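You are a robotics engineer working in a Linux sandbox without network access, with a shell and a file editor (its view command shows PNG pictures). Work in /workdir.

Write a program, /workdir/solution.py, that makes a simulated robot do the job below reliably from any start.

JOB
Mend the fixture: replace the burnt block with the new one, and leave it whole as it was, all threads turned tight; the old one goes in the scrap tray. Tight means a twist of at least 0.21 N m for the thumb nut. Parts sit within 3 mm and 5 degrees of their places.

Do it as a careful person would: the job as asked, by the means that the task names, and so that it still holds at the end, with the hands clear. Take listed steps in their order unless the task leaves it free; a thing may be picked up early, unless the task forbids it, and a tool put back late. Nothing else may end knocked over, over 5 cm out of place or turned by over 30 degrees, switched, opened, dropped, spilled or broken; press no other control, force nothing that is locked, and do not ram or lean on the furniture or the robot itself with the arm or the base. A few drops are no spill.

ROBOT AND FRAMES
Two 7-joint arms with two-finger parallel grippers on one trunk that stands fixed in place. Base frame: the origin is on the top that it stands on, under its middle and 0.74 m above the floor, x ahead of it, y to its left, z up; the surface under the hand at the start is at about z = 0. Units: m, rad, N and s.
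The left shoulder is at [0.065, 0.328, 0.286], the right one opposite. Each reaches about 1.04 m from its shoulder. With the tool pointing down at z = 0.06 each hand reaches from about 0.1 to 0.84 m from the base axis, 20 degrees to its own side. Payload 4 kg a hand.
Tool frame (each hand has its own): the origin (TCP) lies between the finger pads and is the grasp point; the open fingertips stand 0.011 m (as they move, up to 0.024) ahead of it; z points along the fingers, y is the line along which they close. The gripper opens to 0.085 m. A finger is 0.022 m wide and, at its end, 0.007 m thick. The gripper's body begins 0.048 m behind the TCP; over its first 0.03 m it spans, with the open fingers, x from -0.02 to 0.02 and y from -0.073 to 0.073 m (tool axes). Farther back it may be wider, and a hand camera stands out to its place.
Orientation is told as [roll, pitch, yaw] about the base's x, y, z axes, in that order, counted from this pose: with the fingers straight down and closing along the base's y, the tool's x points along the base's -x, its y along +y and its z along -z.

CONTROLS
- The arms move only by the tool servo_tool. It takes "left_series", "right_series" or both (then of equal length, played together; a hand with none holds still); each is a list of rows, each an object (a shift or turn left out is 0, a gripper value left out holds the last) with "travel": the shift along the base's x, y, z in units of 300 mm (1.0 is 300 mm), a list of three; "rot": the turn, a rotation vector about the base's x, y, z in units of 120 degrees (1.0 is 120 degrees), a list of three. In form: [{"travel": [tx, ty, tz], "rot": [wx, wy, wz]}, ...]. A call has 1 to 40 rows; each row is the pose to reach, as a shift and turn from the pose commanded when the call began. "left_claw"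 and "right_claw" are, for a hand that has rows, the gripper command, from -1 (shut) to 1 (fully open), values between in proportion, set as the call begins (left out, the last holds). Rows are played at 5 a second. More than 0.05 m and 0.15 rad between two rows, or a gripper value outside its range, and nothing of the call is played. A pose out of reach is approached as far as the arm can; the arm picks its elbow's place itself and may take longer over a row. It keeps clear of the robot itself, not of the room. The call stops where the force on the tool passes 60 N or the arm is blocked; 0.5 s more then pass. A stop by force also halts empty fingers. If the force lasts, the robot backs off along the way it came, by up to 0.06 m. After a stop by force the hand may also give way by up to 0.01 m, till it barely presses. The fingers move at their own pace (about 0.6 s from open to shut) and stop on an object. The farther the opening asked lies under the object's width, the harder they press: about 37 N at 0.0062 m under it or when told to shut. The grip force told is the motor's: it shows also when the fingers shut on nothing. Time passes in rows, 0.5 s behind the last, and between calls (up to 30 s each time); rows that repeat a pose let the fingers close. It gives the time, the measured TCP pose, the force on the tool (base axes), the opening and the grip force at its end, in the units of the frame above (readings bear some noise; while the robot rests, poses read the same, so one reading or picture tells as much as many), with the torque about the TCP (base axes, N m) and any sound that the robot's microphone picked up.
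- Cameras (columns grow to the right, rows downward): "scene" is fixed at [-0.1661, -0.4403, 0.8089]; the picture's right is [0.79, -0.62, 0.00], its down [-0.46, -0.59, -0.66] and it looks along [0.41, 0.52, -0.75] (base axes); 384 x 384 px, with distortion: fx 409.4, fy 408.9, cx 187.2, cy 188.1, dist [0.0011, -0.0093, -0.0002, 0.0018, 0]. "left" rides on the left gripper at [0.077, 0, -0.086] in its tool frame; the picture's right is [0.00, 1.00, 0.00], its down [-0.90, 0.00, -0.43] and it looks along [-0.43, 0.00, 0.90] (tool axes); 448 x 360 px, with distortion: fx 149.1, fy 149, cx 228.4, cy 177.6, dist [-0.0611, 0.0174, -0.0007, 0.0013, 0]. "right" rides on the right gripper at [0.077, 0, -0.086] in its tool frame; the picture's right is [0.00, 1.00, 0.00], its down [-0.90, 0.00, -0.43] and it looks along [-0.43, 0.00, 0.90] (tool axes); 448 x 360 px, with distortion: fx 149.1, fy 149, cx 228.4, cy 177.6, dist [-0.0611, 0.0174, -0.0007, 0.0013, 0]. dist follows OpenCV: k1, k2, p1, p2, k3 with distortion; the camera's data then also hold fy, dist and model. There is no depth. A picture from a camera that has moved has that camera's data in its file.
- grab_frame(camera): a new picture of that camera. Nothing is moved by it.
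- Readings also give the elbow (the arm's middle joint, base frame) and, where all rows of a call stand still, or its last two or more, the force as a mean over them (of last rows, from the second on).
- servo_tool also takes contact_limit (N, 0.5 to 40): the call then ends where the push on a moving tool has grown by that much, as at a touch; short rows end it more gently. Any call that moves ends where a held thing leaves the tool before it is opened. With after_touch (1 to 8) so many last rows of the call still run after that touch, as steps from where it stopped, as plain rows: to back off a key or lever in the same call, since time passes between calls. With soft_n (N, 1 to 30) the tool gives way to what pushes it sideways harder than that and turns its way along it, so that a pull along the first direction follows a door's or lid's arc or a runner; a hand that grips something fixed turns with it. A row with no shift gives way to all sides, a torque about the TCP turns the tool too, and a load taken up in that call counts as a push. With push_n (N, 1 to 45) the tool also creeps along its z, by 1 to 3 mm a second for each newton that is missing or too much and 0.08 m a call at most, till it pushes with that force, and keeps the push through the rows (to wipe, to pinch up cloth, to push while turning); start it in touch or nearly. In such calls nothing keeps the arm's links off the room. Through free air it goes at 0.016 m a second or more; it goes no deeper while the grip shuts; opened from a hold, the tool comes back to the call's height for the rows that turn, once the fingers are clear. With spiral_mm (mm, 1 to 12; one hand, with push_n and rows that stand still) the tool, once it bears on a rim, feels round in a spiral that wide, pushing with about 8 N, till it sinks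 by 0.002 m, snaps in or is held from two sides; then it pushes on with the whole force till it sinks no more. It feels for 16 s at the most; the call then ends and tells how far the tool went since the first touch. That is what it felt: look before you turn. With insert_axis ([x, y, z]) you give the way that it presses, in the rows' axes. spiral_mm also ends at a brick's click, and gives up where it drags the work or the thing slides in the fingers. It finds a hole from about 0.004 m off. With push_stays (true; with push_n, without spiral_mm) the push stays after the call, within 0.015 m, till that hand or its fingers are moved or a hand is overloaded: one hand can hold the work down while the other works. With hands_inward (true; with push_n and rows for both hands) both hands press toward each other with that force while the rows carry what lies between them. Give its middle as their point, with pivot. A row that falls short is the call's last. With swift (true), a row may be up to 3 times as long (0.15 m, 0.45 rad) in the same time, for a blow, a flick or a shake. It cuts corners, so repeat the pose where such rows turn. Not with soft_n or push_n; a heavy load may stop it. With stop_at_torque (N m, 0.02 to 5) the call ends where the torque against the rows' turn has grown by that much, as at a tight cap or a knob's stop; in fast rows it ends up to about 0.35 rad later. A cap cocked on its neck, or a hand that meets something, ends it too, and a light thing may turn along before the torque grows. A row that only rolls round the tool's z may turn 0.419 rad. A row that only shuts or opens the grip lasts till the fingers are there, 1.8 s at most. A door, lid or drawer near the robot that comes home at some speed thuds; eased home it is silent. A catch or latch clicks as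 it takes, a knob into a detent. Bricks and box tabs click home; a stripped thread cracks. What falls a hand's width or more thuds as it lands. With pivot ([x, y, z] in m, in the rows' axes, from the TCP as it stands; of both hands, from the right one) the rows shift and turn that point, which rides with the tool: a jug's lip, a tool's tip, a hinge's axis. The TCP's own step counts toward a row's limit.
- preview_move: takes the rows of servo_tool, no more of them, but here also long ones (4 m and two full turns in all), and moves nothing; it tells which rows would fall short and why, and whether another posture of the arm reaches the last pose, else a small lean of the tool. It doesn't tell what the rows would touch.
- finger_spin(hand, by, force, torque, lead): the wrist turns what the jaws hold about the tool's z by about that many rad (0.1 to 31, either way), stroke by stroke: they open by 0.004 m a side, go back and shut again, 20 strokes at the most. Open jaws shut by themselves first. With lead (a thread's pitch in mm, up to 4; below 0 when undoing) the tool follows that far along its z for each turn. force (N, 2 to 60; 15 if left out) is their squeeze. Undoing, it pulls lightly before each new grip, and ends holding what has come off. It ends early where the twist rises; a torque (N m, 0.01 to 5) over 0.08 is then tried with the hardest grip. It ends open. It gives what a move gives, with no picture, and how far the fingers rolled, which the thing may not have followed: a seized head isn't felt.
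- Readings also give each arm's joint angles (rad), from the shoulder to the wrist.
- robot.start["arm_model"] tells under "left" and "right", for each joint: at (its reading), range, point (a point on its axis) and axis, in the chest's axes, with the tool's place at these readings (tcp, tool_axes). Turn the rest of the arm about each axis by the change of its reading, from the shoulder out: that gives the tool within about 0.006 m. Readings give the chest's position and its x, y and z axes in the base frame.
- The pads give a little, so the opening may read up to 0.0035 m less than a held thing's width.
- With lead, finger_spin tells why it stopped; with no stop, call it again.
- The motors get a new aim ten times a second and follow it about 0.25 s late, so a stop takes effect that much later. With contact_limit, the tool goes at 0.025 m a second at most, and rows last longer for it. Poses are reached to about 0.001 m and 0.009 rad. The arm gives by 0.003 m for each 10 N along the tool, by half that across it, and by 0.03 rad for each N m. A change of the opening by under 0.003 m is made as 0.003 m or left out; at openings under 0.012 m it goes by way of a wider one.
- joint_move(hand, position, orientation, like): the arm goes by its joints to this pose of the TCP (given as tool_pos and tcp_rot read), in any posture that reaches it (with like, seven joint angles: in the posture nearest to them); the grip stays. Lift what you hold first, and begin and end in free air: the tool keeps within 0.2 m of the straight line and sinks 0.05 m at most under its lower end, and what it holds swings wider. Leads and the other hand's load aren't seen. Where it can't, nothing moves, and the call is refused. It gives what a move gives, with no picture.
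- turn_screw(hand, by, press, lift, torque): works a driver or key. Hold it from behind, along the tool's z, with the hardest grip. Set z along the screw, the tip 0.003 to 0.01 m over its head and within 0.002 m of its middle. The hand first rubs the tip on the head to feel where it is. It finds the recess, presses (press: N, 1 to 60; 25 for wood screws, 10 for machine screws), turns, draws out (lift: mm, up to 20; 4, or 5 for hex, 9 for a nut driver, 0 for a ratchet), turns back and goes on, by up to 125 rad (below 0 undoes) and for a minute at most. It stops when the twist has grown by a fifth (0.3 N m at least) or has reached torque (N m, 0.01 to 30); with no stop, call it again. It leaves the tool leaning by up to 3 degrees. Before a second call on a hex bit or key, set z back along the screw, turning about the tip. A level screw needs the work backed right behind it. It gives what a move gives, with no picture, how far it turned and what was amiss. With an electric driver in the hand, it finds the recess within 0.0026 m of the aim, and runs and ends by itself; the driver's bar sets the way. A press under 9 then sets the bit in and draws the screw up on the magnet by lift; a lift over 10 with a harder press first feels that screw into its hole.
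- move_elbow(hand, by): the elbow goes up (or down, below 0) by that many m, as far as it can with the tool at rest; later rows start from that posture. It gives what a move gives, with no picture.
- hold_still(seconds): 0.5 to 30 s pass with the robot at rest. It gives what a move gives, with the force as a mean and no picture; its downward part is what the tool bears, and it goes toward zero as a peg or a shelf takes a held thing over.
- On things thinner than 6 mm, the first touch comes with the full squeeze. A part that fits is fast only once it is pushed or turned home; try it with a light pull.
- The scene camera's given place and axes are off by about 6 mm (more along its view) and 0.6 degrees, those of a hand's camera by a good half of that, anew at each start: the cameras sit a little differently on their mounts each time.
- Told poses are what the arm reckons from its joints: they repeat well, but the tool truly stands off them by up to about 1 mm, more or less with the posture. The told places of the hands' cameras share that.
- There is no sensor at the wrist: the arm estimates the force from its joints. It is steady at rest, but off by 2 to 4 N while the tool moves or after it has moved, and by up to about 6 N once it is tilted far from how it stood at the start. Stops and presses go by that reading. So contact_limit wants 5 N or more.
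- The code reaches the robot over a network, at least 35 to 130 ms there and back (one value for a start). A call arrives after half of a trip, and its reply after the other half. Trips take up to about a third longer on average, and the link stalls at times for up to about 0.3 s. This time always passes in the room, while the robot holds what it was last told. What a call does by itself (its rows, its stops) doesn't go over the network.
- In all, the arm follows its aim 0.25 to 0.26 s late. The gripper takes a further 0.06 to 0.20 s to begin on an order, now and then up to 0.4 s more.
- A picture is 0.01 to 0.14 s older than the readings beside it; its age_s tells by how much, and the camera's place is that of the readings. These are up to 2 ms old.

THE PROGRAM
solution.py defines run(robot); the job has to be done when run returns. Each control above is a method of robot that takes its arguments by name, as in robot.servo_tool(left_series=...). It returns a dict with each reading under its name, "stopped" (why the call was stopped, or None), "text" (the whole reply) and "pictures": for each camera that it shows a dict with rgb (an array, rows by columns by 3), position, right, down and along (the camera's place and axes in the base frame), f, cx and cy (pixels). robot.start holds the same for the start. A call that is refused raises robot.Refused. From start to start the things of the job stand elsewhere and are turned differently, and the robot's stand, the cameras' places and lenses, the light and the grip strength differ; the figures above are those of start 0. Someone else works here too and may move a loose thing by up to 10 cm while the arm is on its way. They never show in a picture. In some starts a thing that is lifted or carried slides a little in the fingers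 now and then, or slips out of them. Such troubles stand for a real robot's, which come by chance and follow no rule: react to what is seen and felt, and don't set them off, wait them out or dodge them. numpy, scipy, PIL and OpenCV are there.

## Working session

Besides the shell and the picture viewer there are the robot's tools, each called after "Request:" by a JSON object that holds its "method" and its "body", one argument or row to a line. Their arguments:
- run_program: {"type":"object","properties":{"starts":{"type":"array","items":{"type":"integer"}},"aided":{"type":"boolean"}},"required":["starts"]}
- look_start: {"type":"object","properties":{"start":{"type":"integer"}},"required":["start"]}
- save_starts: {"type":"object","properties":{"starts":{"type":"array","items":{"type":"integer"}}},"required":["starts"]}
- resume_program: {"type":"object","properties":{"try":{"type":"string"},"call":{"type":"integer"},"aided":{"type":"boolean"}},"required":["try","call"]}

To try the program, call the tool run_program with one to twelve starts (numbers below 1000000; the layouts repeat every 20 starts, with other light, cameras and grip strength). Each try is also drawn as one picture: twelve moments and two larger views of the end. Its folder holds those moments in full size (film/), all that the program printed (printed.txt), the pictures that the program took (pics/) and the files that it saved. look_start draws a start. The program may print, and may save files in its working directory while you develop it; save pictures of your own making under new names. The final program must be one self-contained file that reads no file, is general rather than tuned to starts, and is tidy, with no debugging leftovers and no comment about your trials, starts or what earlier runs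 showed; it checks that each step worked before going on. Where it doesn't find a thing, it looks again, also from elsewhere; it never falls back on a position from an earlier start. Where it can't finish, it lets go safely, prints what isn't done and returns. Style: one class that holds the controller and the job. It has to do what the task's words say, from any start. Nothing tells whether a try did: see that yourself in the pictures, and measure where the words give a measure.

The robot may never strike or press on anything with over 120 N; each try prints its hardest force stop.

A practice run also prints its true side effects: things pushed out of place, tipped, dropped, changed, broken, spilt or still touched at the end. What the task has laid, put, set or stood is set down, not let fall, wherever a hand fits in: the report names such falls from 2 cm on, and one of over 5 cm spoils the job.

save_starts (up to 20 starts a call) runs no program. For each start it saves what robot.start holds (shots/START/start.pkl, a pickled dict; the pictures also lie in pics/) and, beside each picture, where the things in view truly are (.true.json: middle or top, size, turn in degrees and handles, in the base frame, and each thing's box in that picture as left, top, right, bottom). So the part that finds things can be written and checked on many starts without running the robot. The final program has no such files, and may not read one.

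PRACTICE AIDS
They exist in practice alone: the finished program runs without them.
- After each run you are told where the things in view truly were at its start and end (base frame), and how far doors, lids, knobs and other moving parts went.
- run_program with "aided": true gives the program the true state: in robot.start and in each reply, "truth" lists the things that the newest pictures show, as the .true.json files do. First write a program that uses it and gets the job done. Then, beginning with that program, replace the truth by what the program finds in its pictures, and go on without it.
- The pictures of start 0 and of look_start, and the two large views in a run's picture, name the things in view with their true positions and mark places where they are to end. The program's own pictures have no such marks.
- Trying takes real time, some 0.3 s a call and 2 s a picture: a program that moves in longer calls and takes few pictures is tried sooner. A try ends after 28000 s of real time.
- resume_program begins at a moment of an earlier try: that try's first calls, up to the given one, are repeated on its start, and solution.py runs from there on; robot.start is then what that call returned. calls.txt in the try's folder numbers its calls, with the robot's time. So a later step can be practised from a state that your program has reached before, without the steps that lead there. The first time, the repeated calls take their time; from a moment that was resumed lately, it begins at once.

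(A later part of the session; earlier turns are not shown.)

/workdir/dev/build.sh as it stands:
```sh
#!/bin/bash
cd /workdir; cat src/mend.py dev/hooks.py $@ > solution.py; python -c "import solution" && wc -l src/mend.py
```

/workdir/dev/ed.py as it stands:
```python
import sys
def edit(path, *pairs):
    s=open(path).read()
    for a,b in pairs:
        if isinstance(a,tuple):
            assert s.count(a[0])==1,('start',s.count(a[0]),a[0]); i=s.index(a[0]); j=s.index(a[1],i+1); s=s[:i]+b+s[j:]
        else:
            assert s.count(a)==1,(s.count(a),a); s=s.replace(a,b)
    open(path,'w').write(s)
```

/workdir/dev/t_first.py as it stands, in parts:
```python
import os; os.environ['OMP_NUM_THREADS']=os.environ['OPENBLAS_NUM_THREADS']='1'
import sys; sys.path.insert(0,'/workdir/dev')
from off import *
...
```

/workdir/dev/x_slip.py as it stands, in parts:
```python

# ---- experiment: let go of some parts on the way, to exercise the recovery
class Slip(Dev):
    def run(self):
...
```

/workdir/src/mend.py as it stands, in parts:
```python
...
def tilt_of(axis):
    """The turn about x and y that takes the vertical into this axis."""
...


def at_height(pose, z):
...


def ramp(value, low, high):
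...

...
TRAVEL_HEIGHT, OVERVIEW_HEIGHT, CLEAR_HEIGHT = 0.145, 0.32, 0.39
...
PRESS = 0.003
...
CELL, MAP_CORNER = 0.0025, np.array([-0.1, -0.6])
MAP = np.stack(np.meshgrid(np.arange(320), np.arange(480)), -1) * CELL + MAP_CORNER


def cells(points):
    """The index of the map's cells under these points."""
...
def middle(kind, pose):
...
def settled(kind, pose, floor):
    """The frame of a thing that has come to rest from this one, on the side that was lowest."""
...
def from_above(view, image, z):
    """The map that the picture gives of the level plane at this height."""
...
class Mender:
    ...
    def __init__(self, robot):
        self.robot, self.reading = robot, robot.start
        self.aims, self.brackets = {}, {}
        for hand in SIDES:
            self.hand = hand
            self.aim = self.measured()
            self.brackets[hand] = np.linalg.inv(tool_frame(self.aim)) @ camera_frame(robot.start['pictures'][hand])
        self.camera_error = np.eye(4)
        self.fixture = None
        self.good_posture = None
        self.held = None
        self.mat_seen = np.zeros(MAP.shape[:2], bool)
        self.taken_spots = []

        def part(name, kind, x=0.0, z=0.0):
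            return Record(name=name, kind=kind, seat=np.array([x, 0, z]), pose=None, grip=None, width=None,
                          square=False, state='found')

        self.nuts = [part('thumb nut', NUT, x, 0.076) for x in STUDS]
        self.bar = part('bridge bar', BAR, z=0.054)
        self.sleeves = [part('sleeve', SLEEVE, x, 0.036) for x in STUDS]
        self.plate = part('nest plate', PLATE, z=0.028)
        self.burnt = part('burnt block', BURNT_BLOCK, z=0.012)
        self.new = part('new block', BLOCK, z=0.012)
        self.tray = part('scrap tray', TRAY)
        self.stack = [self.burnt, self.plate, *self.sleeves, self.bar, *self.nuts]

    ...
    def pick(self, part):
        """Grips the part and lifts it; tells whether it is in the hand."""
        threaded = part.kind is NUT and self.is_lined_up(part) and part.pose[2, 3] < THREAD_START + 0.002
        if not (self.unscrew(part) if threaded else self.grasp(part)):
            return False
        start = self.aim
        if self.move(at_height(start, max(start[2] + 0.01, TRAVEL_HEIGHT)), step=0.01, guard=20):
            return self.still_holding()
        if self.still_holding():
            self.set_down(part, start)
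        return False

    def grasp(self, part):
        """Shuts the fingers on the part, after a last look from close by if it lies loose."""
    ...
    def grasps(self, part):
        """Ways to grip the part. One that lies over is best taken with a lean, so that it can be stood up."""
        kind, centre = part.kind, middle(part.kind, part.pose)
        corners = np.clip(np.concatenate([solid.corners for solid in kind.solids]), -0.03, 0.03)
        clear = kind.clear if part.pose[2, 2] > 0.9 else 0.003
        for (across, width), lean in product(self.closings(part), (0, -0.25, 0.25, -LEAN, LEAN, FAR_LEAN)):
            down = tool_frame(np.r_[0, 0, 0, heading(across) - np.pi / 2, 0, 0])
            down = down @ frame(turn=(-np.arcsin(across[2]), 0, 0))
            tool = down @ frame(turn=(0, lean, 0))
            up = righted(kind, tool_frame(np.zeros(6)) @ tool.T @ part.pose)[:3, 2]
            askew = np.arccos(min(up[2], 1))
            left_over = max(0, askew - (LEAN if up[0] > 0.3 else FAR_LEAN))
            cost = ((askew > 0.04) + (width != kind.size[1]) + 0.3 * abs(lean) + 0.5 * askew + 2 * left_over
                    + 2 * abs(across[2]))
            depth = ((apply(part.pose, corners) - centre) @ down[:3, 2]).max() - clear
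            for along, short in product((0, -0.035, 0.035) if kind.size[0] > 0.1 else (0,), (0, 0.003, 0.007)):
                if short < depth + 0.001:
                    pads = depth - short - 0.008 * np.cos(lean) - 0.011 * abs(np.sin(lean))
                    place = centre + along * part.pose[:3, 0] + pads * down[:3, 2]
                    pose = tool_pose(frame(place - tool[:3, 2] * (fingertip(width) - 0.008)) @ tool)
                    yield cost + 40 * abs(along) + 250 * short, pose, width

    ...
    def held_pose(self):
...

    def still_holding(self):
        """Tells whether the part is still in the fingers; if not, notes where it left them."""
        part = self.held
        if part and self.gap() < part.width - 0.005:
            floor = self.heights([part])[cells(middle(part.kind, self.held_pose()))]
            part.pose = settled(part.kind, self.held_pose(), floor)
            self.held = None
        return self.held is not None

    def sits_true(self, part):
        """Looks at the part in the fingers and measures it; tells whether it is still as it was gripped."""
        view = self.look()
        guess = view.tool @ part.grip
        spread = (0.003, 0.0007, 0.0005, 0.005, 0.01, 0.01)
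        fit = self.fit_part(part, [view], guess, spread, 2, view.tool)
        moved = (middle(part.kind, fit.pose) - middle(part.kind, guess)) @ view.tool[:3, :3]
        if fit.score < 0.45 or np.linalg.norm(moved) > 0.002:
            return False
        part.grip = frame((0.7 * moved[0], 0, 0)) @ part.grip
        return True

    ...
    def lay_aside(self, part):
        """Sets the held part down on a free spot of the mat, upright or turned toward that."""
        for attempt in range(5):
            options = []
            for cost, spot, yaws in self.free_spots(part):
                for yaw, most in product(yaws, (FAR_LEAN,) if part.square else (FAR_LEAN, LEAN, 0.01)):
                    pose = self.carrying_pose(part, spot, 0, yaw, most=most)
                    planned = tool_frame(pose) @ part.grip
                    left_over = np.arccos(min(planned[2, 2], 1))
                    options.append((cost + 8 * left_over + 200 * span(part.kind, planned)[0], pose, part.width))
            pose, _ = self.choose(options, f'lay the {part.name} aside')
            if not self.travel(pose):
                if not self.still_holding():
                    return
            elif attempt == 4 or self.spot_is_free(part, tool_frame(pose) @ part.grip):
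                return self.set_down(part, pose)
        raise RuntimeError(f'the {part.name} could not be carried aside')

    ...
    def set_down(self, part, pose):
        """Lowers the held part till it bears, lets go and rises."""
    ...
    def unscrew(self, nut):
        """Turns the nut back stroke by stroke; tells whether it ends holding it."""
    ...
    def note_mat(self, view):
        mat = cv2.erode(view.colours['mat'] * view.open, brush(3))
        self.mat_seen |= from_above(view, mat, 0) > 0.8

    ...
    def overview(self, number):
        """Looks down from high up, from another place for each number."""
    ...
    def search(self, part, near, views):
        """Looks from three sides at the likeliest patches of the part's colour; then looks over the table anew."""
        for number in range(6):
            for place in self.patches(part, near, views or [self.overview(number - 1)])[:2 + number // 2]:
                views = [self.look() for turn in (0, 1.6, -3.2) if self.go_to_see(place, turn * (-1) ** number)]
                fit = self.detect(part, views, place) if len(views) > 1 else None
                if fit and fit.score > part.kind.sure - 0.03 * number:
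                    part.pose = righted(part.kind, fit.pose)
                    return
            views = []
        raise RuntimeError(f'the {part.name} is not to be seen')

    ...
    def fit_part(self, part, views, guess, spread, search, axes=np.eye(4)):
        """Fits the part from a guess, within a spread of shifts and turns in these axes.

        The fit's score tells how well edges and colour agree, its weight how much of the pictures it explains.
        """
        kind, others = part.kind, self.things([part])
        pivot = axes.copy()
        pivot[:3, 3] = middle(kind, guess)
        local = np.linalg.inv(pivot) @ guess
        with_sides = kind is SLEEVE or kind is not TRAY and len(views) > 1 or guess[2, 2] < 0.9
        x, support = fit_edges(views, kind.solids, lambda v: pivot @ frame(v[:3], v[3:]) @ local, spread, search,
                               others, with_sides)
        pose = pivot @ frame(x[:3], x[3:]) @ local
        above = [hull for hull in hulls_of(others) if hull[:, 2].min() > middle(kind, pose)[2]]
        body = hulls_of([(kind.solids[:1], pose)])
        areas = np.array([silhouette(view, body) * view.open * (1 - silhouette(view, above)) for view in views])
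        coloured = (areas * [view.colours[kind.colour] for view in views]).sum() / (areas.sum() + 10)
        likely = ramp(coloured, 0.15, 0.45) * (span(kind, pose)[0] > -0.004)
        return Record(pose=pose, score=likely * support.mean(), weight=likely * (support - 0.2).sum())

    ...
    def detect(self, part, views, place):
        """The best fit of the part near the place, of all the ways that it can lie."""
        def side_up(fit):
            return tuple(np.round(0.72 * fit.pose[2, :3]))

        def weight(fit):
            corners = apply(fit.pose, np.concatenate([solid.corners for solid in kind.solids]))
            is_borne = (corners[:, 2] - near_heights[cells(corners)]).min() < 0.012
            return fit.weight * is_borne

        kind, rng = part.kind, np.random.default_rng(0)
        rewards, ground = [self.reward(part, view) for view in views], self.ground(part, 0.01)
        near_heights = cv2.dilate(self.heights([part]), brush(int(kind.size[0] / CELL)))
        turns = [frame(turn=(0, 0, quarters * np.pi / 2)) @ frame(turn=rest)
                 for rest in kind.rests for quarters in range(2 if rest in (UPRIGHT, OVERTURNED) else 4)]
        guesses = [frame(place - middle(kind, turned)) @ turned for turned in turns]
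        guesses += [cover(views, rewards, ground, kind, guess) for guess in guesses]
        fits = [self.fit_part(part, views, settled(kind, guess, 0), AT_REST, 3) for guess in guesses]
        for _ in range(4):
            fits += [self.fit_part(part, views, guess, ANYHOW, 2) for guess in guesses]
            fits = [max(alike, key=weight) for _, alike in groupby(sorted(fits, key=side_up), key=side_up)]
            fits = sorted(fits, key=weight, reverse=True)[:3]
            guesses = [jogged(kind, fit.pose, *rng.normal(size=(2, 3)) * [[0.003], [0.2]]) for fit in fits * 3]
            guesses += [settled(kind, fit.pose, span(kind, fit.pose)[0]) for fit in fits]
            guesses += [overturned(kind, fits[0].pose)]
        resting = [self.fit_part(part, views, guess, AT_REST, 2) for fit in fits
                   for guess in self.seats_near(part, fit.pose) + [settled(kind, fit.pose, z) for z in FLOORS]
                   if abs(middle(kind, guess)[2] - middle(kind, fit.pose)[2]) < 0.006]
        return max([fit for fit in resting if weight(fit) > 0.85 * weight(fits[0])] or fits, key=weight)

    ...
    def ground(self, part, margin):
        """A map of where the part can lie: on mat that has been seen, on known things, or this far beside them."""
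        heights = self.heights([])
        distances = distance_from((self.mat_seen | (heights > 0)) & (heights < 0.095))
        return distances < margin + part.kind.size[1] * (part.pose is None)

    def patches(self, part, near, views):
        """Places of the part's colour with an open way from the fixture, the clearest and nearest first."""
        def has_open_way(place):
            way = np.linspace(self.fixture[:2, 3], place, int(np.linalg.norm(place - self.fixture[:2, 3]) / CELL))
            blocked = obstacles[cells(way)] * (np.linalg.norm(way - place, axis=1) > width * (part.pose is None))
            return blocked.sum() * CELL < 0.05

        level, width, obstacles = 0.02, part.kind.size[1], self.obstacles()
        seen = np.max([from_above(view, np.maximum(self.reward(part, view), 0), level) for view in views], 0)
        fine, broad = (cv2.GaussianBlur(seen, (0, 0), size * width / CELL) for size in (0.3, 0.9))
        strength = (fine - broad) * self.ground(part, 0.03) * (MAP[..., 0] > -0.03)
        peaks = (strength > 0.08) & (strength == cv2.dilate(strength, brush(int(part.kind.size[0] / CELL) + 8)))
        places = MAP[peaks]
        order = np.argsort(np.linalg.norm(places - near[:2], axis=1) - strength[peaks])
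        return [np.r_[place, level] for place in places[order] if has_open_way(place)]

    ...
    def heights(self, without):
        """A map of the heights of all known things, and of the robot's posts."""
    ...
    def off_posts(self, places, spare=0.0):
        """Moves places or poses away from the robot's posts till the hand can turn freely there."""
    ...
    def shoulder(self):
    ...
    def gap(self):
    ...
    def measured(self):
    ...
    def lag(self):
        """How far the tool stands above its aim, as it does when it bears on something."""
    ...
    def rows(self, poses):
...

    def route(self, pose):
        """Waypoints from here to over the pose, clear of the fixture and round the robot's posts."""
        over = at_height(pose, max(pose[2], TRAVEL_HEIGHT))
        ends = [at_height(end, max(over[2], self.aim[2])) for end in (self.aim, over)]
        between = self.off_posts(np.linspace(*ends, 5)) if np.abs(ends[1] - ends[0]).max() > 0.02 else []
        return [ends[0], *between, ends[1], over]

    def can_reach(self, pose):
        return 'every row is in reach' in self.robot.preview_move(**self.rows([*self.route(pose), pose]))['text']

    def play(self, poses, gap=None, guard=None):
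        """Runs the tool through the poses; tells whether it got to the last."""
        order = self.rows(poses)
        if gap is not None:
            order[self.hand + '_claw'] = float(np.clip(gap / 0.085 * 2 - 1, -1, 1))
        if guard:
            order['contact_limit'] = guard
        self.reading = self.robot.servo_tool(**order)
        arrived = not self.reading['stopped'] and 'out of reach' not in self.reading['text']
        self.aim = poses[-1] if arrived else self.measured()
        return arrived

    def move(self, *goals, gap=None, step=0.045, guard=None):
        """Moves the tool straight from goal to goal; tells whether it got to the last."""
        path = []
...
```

```bash
cd /workdir; cat > /tmp/e.py <<'EOF'
import sys; sys.path.insert(0,'/workdir/dev')
from ed import edit
edit('/workdir/src/mend.py',
# 1. note a lost part where it left
("""        \"\"\"Runs the tool through the poses; tells whether it got to the last.\"\"\"
        order = self.rows(poses)""",
"""        \"\"\"Runs the tool through the poses; tells whether it got to the last with what it held.\"\"\"
        order, held = self.rows(poses), self.held"""),
("""        self.aim = poses[-1] if arrived else self.measured()
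        return arrived
""", """        self.aim = poses[-1] if arrived else self.measured()
        if held and self.gap() < held.width - 0.005:
            self.note_loss(held)
        return arrived and self.held is held
"""),
(("    def still_holding(self):", "    def sits_true"),
"""    def note_loss(self, part):
        \"\"\"Notes that the part has left the fingers, and expects it under them.\"\"\"
        pose = self.held_pose()
        part.pose = settled(part.kind, pose, self.heights([part])[cells(middle(part.kind, pose))])
        self.held = None

"""),
("""        if self.move(at_height(start, max(start[2] + 0.01, TRAVEL_HEIGHT)), step=0.01, guard=20):
            return self.still_holding()
        if self.still_holding():
            self.set_down(part, start)
        return False
""", """        if self.move(at_height(start, max(start[2] + 0.01, TRAVEL_HEIGHT)), step=0.01, guard=20):
            return True
        if self.held:
            self.set_down(part, start)
        return False
"""),
# 3. route
(("    def route(self, pose):", "    def can_reach"),
"""    def route(self, pose):
        \"\"\"Waypoints from here to over the pose, clear of the fixture and round the robot's posts.\"\"\"
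        start, over = (at_height(end, max(end[2], TRAVEL_HEIGHT)) for end in (self.aim, pose))
        way = np.linspace(start, over, 5)
        way[1:, 2] = way[:, 2].max()
        return [start, *self.off_posts(way), way[-1], over] if np.abs(over - start).max() > 0.02 else [start, over]

"""),
# 5. colour
("ramp(coloured, 0.15, 0.45)", "ramp(coloured, 0.08, 0.3)"),
# 6, 7
("""            askew = np.arccos(min(up[2], 1))
""", """            askew = np.linalg.norm(tilt_of(up))
"""),
("left_over = np.arccos(min(planned[2, 2], 1))", "left_over = np.linalg.norm(tilt_of(planned[:3, 2]))"),
("""            cost = ((askew > 0.04) + (width != kind.size[1]) + 0.3 * abs(lean) + 0.5 * askew + 2 * left_over
                    + 2 * abs(across[2]))""",
"""            cost = ((askew > 0.04) + 3 * (width != kind.size[1]) + 0.3 * abs(lean) + 0.5 * askew + 2 * left_over
                    + 2 * abs(across[2]))"""),
("""            for along, short in product((0, -0.035, 0.035) if kind.size[0] > 0.1 else (0,), (0, 0.003, 0.007)):
""", """            for along, short in product(places, (0, 0.003, 0.007)):
"""),
("""        clear = kind.clear if part.pose[2, 2] > 0.9 else 0.003
""", """        clear = kind.clear if part.pose[2, 2] > 0.9 else 0.003
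        places = (0, -0.02, 0.02, -0.04, 0.04, -0.06, 0.06) if kind.size[0] > 0.1 else (0,)
"""),
)
EOF
python /tmp/e.py; grep -n "still_holding" src/mend.py
```

```text
698:                if not self.still_holding():
708:        if not self.still_holding():
720:        elif self.still_holding():
728:            if not self.still_holding() or self.lag() > PRESS / 2 or not self.lower(at_height(pose, pose[2] - depth)):
734:        if self.still_holding():
757:        if self.still_holding():
759:        if self.still_holding():
765:            if not self.still_holding():
784:        return self.still_holding() and self.measured()[2] < z + 0.0025
1314:            if self.held and not self.still_holding():
```

```bash
cd /workdir; cat > /tmp/e.py <<'EOF'
import sys; sys.path.insert(0,'/workdir/dev')
from ed import edit
p='/workdir/src/mend.py'
edit(p,
("""        for _ in range(4):
            if self.move(pose, step=step, guard=8):
                return self.lag() < PRESS / 2
            if self.held and not self.still_holding():
                return False
""", """        held = self.held
        for _ in range(4):
            if self.move(pose, step=step, guard=8):
                return self.lag() < PRESS / 2
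            if self.held is not held:
                return False
"""),
("        return self.still_holding() and self.measured()[2] < z + 0.0025", "        return self.held is not None and self.measured()[2] < z + 0.0025"),
# 4. vary grips after misses
("""        self.taken_spots = []
""", """        self.taken_spots = []
        self.rng = np.random.default_rng(0)
"""),
("square=False, state='found')", "square=False, state='found', misses=0)"),
("""        if not (self.unscrew(part) if threaded else self.grasp(part)):
            return False
        start = self.aim
        if self.move(at_height(start, max(start[2] + 0.01, TRAVEL_HEIGHT)), step=0.01, guard=20):
            return True
        if self.held:
            self.set_down(part, start)
        return False
""", """        if self.unscrew(part) if threaded else self.grasp(part):
            start = self.aim
            if not self.move(at_height(start, max(start[2] + 0.01, TRAVEL_HEIGHT)), step=0.01, guard=20) and self.held:
                self.set_down(part, start)
        part.misses = 0 if self.held else part.misses + 1
        return self.held is not None
"""),
("""        \"\"\"Ways to grip the part. One that lies over is best taken with a lean, so that it can be stood up.\"\"\"
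""", """        \"\"\"Ways to grip the part, the more mixed the more often it was missed.

        A part that lies over is best taken with a lean, so that it can be stood up.
        \"\"\"
"""),
("yield cost + 40 * abs(along) + 250 * short, pose, width", "yield cost + 40 * abs(along) + 250 * short + part.misses * self.rng.random(), pose, width"),
# 2. search limits
("""            for place in self.patches(part, near, views or [self.overview(number - 1)])[:2 + number // 2]:
""", """            within = np.inf if part.pose is None else 0.2 + 0.08 * number
            for place in self.patches(part, near, within, views or [self.overview(number - 1)])[:2 + number // 2]:
"""),
("    def patches(self, part, near, views):", "    def patches(self, part, near, within, views):"),
("""        strength = (fine - broad) * self.ground(part, 0.03) * (MAP[..., 0] > -0.03)
""", """        strength = (fine - broad) * self.ground(part, 0.02) * (np.linalg.norm(MAP - near[:2], axis=-1) < within)
"""),
("""        return distances < margin + part.kind.size[1] * (part.pose is None)
""", """        off_column = np.linalg.norm(MAP - self.shoulder()[:2], axis=-1) > 0.1
        return (distances < margin + part.kind.size[1] * (part.pose is None)) & off_column & WORK_AREA
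"""),
("""MAP = np.stack(np.meshgrid(np.arange(320), np.arange(480)), -1) * CELL + MAP_CORNER
""", """MAP = np.stack(np.meshgrid(np.arange(320), np.arange(480)), -1) * CELL + MAP_CORNER
WORK_AREA = (np.abs(MAP - (0.26, 0)) < (0.29, 0.52)).all(-1)
"""),
("self.mat_seen |= from_above(view, mat, 0) > 0.8", "self.mat_seen |= (from_above(view, mat, 0) > 0.8) & WORK_AREA"),
)
s=open(p).read().replace('self.still_holding()','self.held'); open(p,'w').write(s)
EOF
python /tmp/e.py; sed -n 685,790p src/mend.py; cat dev/t_det.py; cat dev/t_first.py; cat dev/off.py
```

```text
    def yaw_for(self, part, along):
        """The tool's yaw at which the held part's length points this way."""
        return along - heading((tool_frame(np.zeros(6)) @ part.grip)[:, 0])

    def lay_aside(self, part):
        """Sets the held part down on a free spot of the mat, upright or turned toward that."""
        for attempt in range(5):
            options = []
            for cost, spot, yaws in self.free_spots(part):
                for yaw, most in product(yaws, (FAR_LEAN,) if part.square else (FAR_LEAN, LEAN, 0.01)):
                    pose = self.carrying_pose(part, spot, 0, yaw, most=most)
                    planned = tool_frame(pose) @ part.grip
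                    left_over = np.linalg.norm(tilt_of(planned[:3, 2]))
                    options.append((cost + 8 * left_over + 200 * span(part.kind, planned)[0], pose, part.width))
            pose, _ = self.choose(options, f'lay the {part.name} aside')
            if not self.travel(pose):
                if not self.held:
                    return
            elif attempt == 4 or self.spot_is_free(part, tool_frame(pose) @ part.grip):
                return self.set_down(part, pose)
        raise RuntimeError(f'the {part.name} could not be carried aside')

    def lay_in_tray(self, part):
        """Sets the held part down in the tray, leaning the hand where the tray is too near the shoulder."""
        if np.linalg.norm(self.aim[:2] - self.tray.pose[:2, 3]) > 0.06:
            self.find(self.tray)
        if not self.held:
            return
        options = []
        for x, turn, lean, aside in product((0, -0.02, 0.02), np.arange(12) * np.pi / 6, (0, 0.2, 0.35, 0.5),
                                            (0, -0.6, 0.6, -1.2, 1.2)):
            place = apply(self.tray.pose, (x, 0, 0))
            outward = heading(place - self.shoulder()) + aside
            pose = self.carrying_pose(part, place, 0.004, outward + turn, lean * direction(outward + np.pi / 2))
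            options.append((2 * lean + 10 * abs(x), pose, part.width))
        pose, _ = self.choose(options, 'reach into the tray')
        if self.travel(pose):
            self.set_down(part, pose)
        elif self.held:
            self.lay_aside(part)

    def set_down(self, part, pose):
        """Lowers the held part till it bears, lets go and rises."""
        self.move(at_height(pose, min(self.aim[2], pose[2] + 0.05)))
        self.lower(at_height(pose, min(self.aim[2], pose[2] + 0.01)), step=0.006)
        for depth in (PRESS, 2 * PRESS, 4 * PRESS):
            if not self.held or self.lag() > PRESS / 2 or not self.lower(at_height(pose, pose[2] - depth)):
                break
        self.release(part, pose, 'set down')

    def release(self, part, pose, state):
        """Lets go of the part, which rests where this tool pose was to bring it."""
        if self.held:
            planned = tool_frame(pose) @ part.grip
            part.pose = settled(part.kind, planned, span(part.kind, planned)[0] if part.square else 0)
            part.state, self.held = state, None
            self.play([at_height(self.aim, self.measured()[2] - 0.0005)], part.width + 0.014)
            if np.hypot(*pose[4:]) > 0.1:
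                self.move(np.r_[apply(tool_frame(self.aim), (0, 0, -0.035)), self.aim[3:]], step=0.008)
        self.rise()

    def mount(self, part):
        """Puts the held part on its studs or into its seat; one that has slid in the fingers is laid aside."""
        kind, seat = part.kind, self.seat_of(part)[:3, 3]
        floor = THREAD_START if kind is NUT else seat[2]
        yaws = ([self.yaw_at(seat) + k * np.pi / 6 for k in range(12)] if kind.is_round else
                [self.yaw_for(part, heading(self.fixture[:, 0])) + k * np.pi for k in range(2)])
        pose, _ = self.choose(((0, self.carrying_pose(part, seat, floor, yaw), part.width) for yaw in yaws),
                              f'fit the {part.name}')
        stages = [pose[2] - floor + catch for catch in kind.catches]
        if self.travel(pose) and self.move(at_height(pose, stages[0] + 0.022)) and self.sits_true(part):
            pose = self.carrying_pose(part, seat, floor, pose[3])
            self.settle(at_height(pose, stages[0] + 0.008))
            if all(self.sink(part, z) for z in stages) and self.bed(pose[2]):
                return self.release(part, pose, 'bedded')
        if self.held:
            self.rise()
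        if self.held:
            self.lay_aside(part)

    def sink(self, part, z):
        """Gets the held part past a height at which it can snag, feeling round for the way if it does."""
        for radii in ((0.0003, 0.0013), (0.0013, 0.0024), (0.0024, 0.0035), None):
            if not self.held:
                return False
            if self.lower(at_height(self.aim, z - PRESS)):
                return True
            if radii is None or self.measured()[2] > z + 0.004:
                return False
            centre = at_height(self.aim, self.measured()[2] - 0.0024)
            share = np.linspace(0, 1, 25)
            spiral = np.tile(centre, (len(share), 1))
            spiral[:, :2] += (np.interp(share, (0, 1), radii) * direction(4 * np.pi * share)).T
            if not part.kind.is_round:
                spiral[:, 3] += 0.012 * np.sin(10 * np.pi * share)
            self.play([*spiral, centre])
            if self.lag() < 0.0012:
                self.move(np.r_[self.measured()[:2], self.aim[2:]])

    def bed(self, z):
        """Lowers the held part the rest of the way; tells whether it came to bear at the right height."""
        self.lower(at_height(self.aim, z - 0.002), step=0.005)
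        return self.held is not None and self.measured()[2] < z + 0.0025

    # ------------------------------------------------------------ threads

import os; os.environ['OMP_NUM_THREADS']=os.environ['OPENBLAS_NUM_THREADS']='1'
from cases import *
from multiprocessing import Pool
cv2.setNumThreads(1)
C=list(cases())
def errs(part,pose,t):
    e,_,yaw=errors(part,pose,t); tilt=np.degrees(np.arccos(np.clip(pose[2,2],-1,1))); tt=t['tilt']
    if part.kind is SLEEVE: tilt,tt=min(tilt,180-tilt),min(tt,180-tt)
    ok=np.linalg.norm(e)<4.5 and abs(tilt-tt)<12 and (abs(yaw)<10 or abs(pose[2,0])>0.7)
    return ok,f'e{np.linalg.norm(e):.1f} t{tilt:.0f} y{yaw:.0f}'
def one(n):
    R,idx,t=C[n]; m,part,views=load(R,idx); t0=time.time(); c=np.array(t['centre'])
    _,v0,l0=R.state(max(i for i in range(idx[0]) if R.L[i]['doing'] and R.L[i]['doing'][0]=='drop'))
    near=middle(part.kind,part.pose); P=m.patches(part,near,[v0]); d=[np.linalg.norm((p-c)[:2]) for p in P]
    rank=next((i for i,x in enumerate(d) if x<max(0.03,part.kind.size[0]*0.5)),None)
    inview=sample(v0.open,project(v0,c[None]))[0]>0.5
    place=P[rank] if rank is not None else np.r_[c[:2]+0.005,0.02]
    b=m.detect(part,views,place); ok,txt=errs(part,b.pose,t); dt=time.time()-t0
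    neg=[]
    if 'neg' in sys.argv:
        for p in [p for p in m.patches(part,near,views[:1]) if np.linalg.norm((p-c)[:2])>0.04+part.kind.size[0]*0.5 and np.linalg.norm((p-c)[:2])<0.16][:2]:
            m.best=m.detect(part,views,p)
            if np.linalg.norm(middle(part.kind,m.best.pose)-c)>0.02: neg.append((round(m.best.score,2),np.round(middle(part.kind,m.best.pose)*1000).tolist()))
    return n,ok and b.score>GOOD_FIT,f"{n:2d} {part.name.split()[-1]:6s} z{t['centre'][2]*1000:2.0f} t{t['tilt']:3d} {b.score:.2f} {txt:16s} rank {rank}/{len(P)} {'' if inview else 'unseen'} {dt:.0f}s",b.score,rank if inview else -1,neg,part.name
if __name__=='__main__':
    sel=[int(a) for a in sys.argv[1:] if a.isdigit()] or range(len(C))
    out=Pool(2).map(one,sel,1)
    for n,ok,line,s,rank,neg,_ in out:
        if not ok or 'all' in sys.argv or rank is None or rank>1: print('OK ' if ok else 'BAD',line)
    print(sum(o[1] for o in out),'of',len(out),'ranks',[o[4] for o in out]); 
    for k in sorted({o[6] for o in out}): print(k,sorted(round(float(o[3]),2) for o in out if o[6]==k))
    print('neg',sorted([(float(x[0]),o[0],o[6],x[1]) for o in out for x in o[5]],reverse=True)[:12])
import os; os.environ['OMP_NUM_THREADS']=os.environ['OPENBLAS_NUM_THREADS']='1'
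import sys; sys.path.insert(0,'/workdir/dev')
from off import *
import re
from multiprocessing import Pool
cv2.setNumThreads(1)
def cases():
    for d in sorted(sum([glob.glob(f'/workdir/runs/{a}*') for a in (sys.argv[1:] or ['025','026'])],[])):
        looks=[]
        for l in open(d+'/out.txt'):
            if 'LOOK' in l: looks.append(int(l.split()[-1]))
            if '> search' in l or '> overview' in l: looks=[]
            if 'DETECT' in l and ('tray' in l or 'new block' in l):
                yield d.split('/')[-1],'tray' in l,looks[-3:],np.array([float(x) for x in re.search(r'place \[([^\]]*)',l).group(1).split()])/1000
                looks=[]
def one(c):
    name,tray,idx,place=c; R=Run(name); S=[R.state(i) for i in idx]; m=S[-1][0]; part=m.tray if tray else m.new; t0=time.time()
    b=m.detect(part,[s[1] for s in S],place); true=R.L[-1]['parts'][-1][0] if tray else next(l['parts'][-2][0] for l in R.L if l['parts'][-2][0] is not None)
    return f"{name[1:]:11s} {'tray' if tray else 'new '} {b.score:.2f} e{np.linalg.norm((b.pose-true)[:3,3])*1000:.1f} y{np.degrees(wrap(heading(b.pose[:,0])-heading(true[:,0]),np.pi)):.0f} up{b.pose[2,2]:.2f} {time.time()-t0:.0f}s"
if __name__=='__main__':
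    out=Pool(2).map(one,list(cases()),1)
    for i in range(0,len(out),3): print(' | '.join(out[i:i+3]))
import sys,pickle,glob,time,json; sys.path.insert(0,'/workdir/src')
import mend
from mend import *
np.set_printoptions(precision=2,suppress=True,linewidth=200)
class Run:
    def __init__(s,name):
        s.name=name; s.L=pickle.load(open(f'/workdir/runs/{name}/looks.pkl','rb'))
        fs=sorted(glob.glob(f'/workdir/runs/{name}/pics/*.png'))[3:]; s.files=[fs[l['n']] for l in s.L]
        s.start=int(name.split('start')[1])
    def state(s,i):
        l=s.L[i]; m=Mender(Record(start=pickle.load(open(f'/workdir/shots/{s.start%20}/start.pkl','rb'))))
        pic=dict(l['pic'],rgb=cv2.imread(s.files[i])[...,::-1].copy())
        v=make_view(pic,l['told'],l['tool'],l['gap'])
        if l['tool'] is not None:
            m.hand=l['cam']; m.aim=l['aim']; place_camera(v,v.told@l['error']); m.brackets[m.hand]=np.linalg.inv(l['tool'])@v.told
        m.fixture=l['fixture']; m.camera_error=l['error']; m.mat_seen=np.unpackbits(l['mat']).reshape(MAP.shape[:2])>0
        m.parts=[*m.stack,m.new,m.tray]
        for p,(pose,grip,width,held) in zip(m.parts,l['parts']):
            p.pose,p.grip,p.width=pose,grip,width
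            if held: m.held=p
        return m,v,l
def sheet(ims,cols,out='/tmp/m.png'):
    ims=[np.dstack([i]*3) if i.ndim==2 else i for i in ims]; ims=[np.clip(i,0,255).astype(np.uint8) for i in ims]
    ims=ims+[np.zeros_like(ims[0])]*(-len(ims)%cols)
    cv2.imwrite(out,np.vstack([np.hstack(ims[i:i+cols]) for i in range(0,len(ims),cols)])[...,::-1])
def maps(m):
    im=np.zeros(MAP.shape[:2]+(3,)); im[m.mat_seen]=(0,110,60); im[m.obstacles()>0]=(150,150,150); H=m.heights([m.held]); im[H>0]=np.c_[H[H>0]*2000+70,H[H>0]*0+70,H[H>0]*0+200]
    for t in m.taken_spots: im[cells(t)]=(255,0,0)
    im[cells((0,0))]=255
    return np.ascontiguousarray(im.transpose(1,0,2)[::-1,::-1])
def overlay(v,items,centre=None,half=60,sc=3):
    pts=[visible_edges(v,s,T,(),True)[1] for s,T in items]
    if centre is None: centre=np.concatenate(pts).mean(0)
    M=np.array([[sc,0,(half-centre[0])*sc],[0,sc,(half-centre[1])*sc]],float)
    out=cv2.warpAffine(np.clip(v.image,0,255).astype(np.uint8),M,(int(2*half*sc),)*2,flags=cv2.INTER_CUBIC)
    for u in pts:
        for q in u@M[:,:2].T+M[:,2]: out[np.clip(int(round(q[1])),0,out.shape[0]-1),np.clip(int(round(q[0])),0,out.shape[1]-1)]=(255,0,255)
    return out
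```

```bash
cd /workdir/dev; sed -i 's/m.patches(part,near,\[v0\])/m.patches(part,near,0.2,[v0])/; s/m.patches(part,near,views\[:1\])/m.patches(part,near,0.2,views[:1])/' t_det.py; time python t_det.py neg
```

```text
BAD 10 sleeve z 9 t 90 0.83 e3.2 t77 y0      rank 0/9  3s
BAD 12 bar    z13 t 90 0.44 e80.4 t76 y-12   rank 0/4  5s
BAD 22 bar    z11 t180 0.27 e77.0 t90 y-81   rank 0/3  5s
BAD 55 plate  z65 t 55 0.22 e26.9 t175 y19   rank 0/3  4s
BAD 57 block  z15 t 90 0.66 e5.8 t106 y0     rank 0/1  6s
BAD 61 bar    z26 t147 0.65 e1.6 t165 y-0    rank 0/4  5s
64 of 70 ranks [0, 0, 0, 0, 0, 0, 0, 0, 0, 0, 0, 0, 0, 0, 0, 0, 0, 0, 0, 0, 0, 0, 0, 0, 0, 0, 0, 0, 0, 0, 0, 0, 0, 0, 0, 0, 0, 0, 0, 0, 0, 0, 0, 0, 0, 0, 1, 0, 0, 0, 0, 0, 1, 0, 0, 0, 0, 0, 0, 0, 0, 0, 0, 0, 0, 0, 0, 0, 0, 0]
bridge bar [0.27, 0.44, 0.65, 0.69, 0.7, 0.72, 0.74, 0.76, 0.8, 0.86]
burnt block [0.59, 0.6, 0.64, 0.66, 0.71]
nest plate [0.22, 0.72, 0.73, 0.74, 0.75, 0.75, 0.79, 0.83, 0.87]
new block [0.58, 0.61, 0.65, 0.68, 0.71, 0.76]
sleeve [0.65, 0.73, 0.74, 0.74, 0.74, 0.76, 0.78, 0.82, 0.83, 0.84, 0.84, 0.88, 0.89, 0.9, 0.94, 0.94, 0.94, 0.95, 0.97]
thumb nut [0.59, 0.6, 0.61, 0.63, 0.63, 0.67, 0.68, 0.69, 0.75, 0.75, 0.75, 0.77, 0.77, 0.77, 0.77, 0.78, 0.79, 0.79, 0.79, 0.8, 0.85]
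neg [(0.94, 41, 'sleeve', [121.0, 179.0, 31.0]), (0.77, 67, 'sleeve', [214.0, 148.0, 46.0]), (0.72, 33, 'sleeve', [113.0, 17.0, 18.0]), (0.7, 45, 'thumb nut', [133.0, 178.0, 8.0]), (0.67, 54, 'sleeve', [165.0, 90.0, 10.0]), (0.59, 53, 'sleeve', [166.0, 128.0, 14.0]), (0.57, 53, 'sleeve', [166.0, 128.0, 13.0]), (0.57, 30, 'sleeve', [423.0, 23.0, 26.0]), (0.56, 34, 'thumb nut', [245.0, -43.0, 22.0]), (0.56, 24, 'sleeve', [173.0, 89.0, 12.0]), (0.55, 30, 'sleeve', [380.0, 225.0, 10.0]), (0.54, 67, 'sleeve', [164.0, 154.0, 14.0])]
real	4m17.004s
user	8m27.351s
sys	0m1.336s
```

```bash
cd /workdir/dev; time python t_first.py 026; cd ..; dev/build.sh dev/x_slip.py; awk 'length>120' src/mend.py
```

```text
26_start10  tray 0.79 e3.5 y-0 up1.00 2s | 26_start10  new  0.68 e0.0 y-0 up1.00 5s | 26_start11  tray 0.66 e1.2 y1 up1.00 2s
26_start11  new  0.72 e0.0 y-0 up1.00 5s | 26_start12  tray 0.85 e1.0 y-1 up1.00 2s | 26_start12  tray 0.82 e0.9 y-1 up1.00 2s
26_start12  tray 0.76 e0.8 y-1 up1.00 2s | 26_start12  new  0.72 e0.0 y0 up1.00 6s | 26_start13  tray 0.81 e0.9 y-0 up1.00 2s
26_start13  new  0.61 e0.0 y0 up1.00 5s | 26_start14  tray 0.74 e0.4 y0 up1.00 2s | 26_start14  new  0.64 e0.0 y-0 up1.00 5s
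26_start14  new  0.00 e211.0 y-51 up-0.00 4s | 26_start17  tray 0.73 e4.2 y-0 up1.00 2s | 26_start17  new  0.66 e0.0 y-0 up1.00 5s
26_start18  tray 0.83 e0.4 y-0 up1.00 2s | 26_start18  new  0.77 e0.0 y-0 up1.00 6s | 26_start19  tray 0.82 e1.8 y0 up1.00 3s
26_start19  new  0.73 e0.0 y-0 up1.00 6s | 26_start4   tray 0.76 e3.4 y0 up1.00 2s | 26_start4   new  0.78 e0.0 y0 up1.00 6s
26_start6   tray 0.76 e2.0 y1 up1.00 2s | 26_start6   new  0.62 e0.0 y-0 up1.00 6s | 26_start6   new  0.09 e364.2 y85 up-0.14 6s
26_start7   tray 0.71 e2.5 y-0 up1.00 3s | 26_start7   new  0.74 e0.0 y0 up1.00 6s | 26_start8   tray 0.75 e0.6 y0 up1.00 3s
26_start8   new  0.77 e0.0 y-0 up1.00 6s
1337 src/mend.py
real	0m57.240s
user	1m48.824s
sys	0m0.258s
```

```bash
cd /workdir; dev/build.sh; grep -c "class Slip" solution.py
```

```text
1337 src/mend.py
0
```

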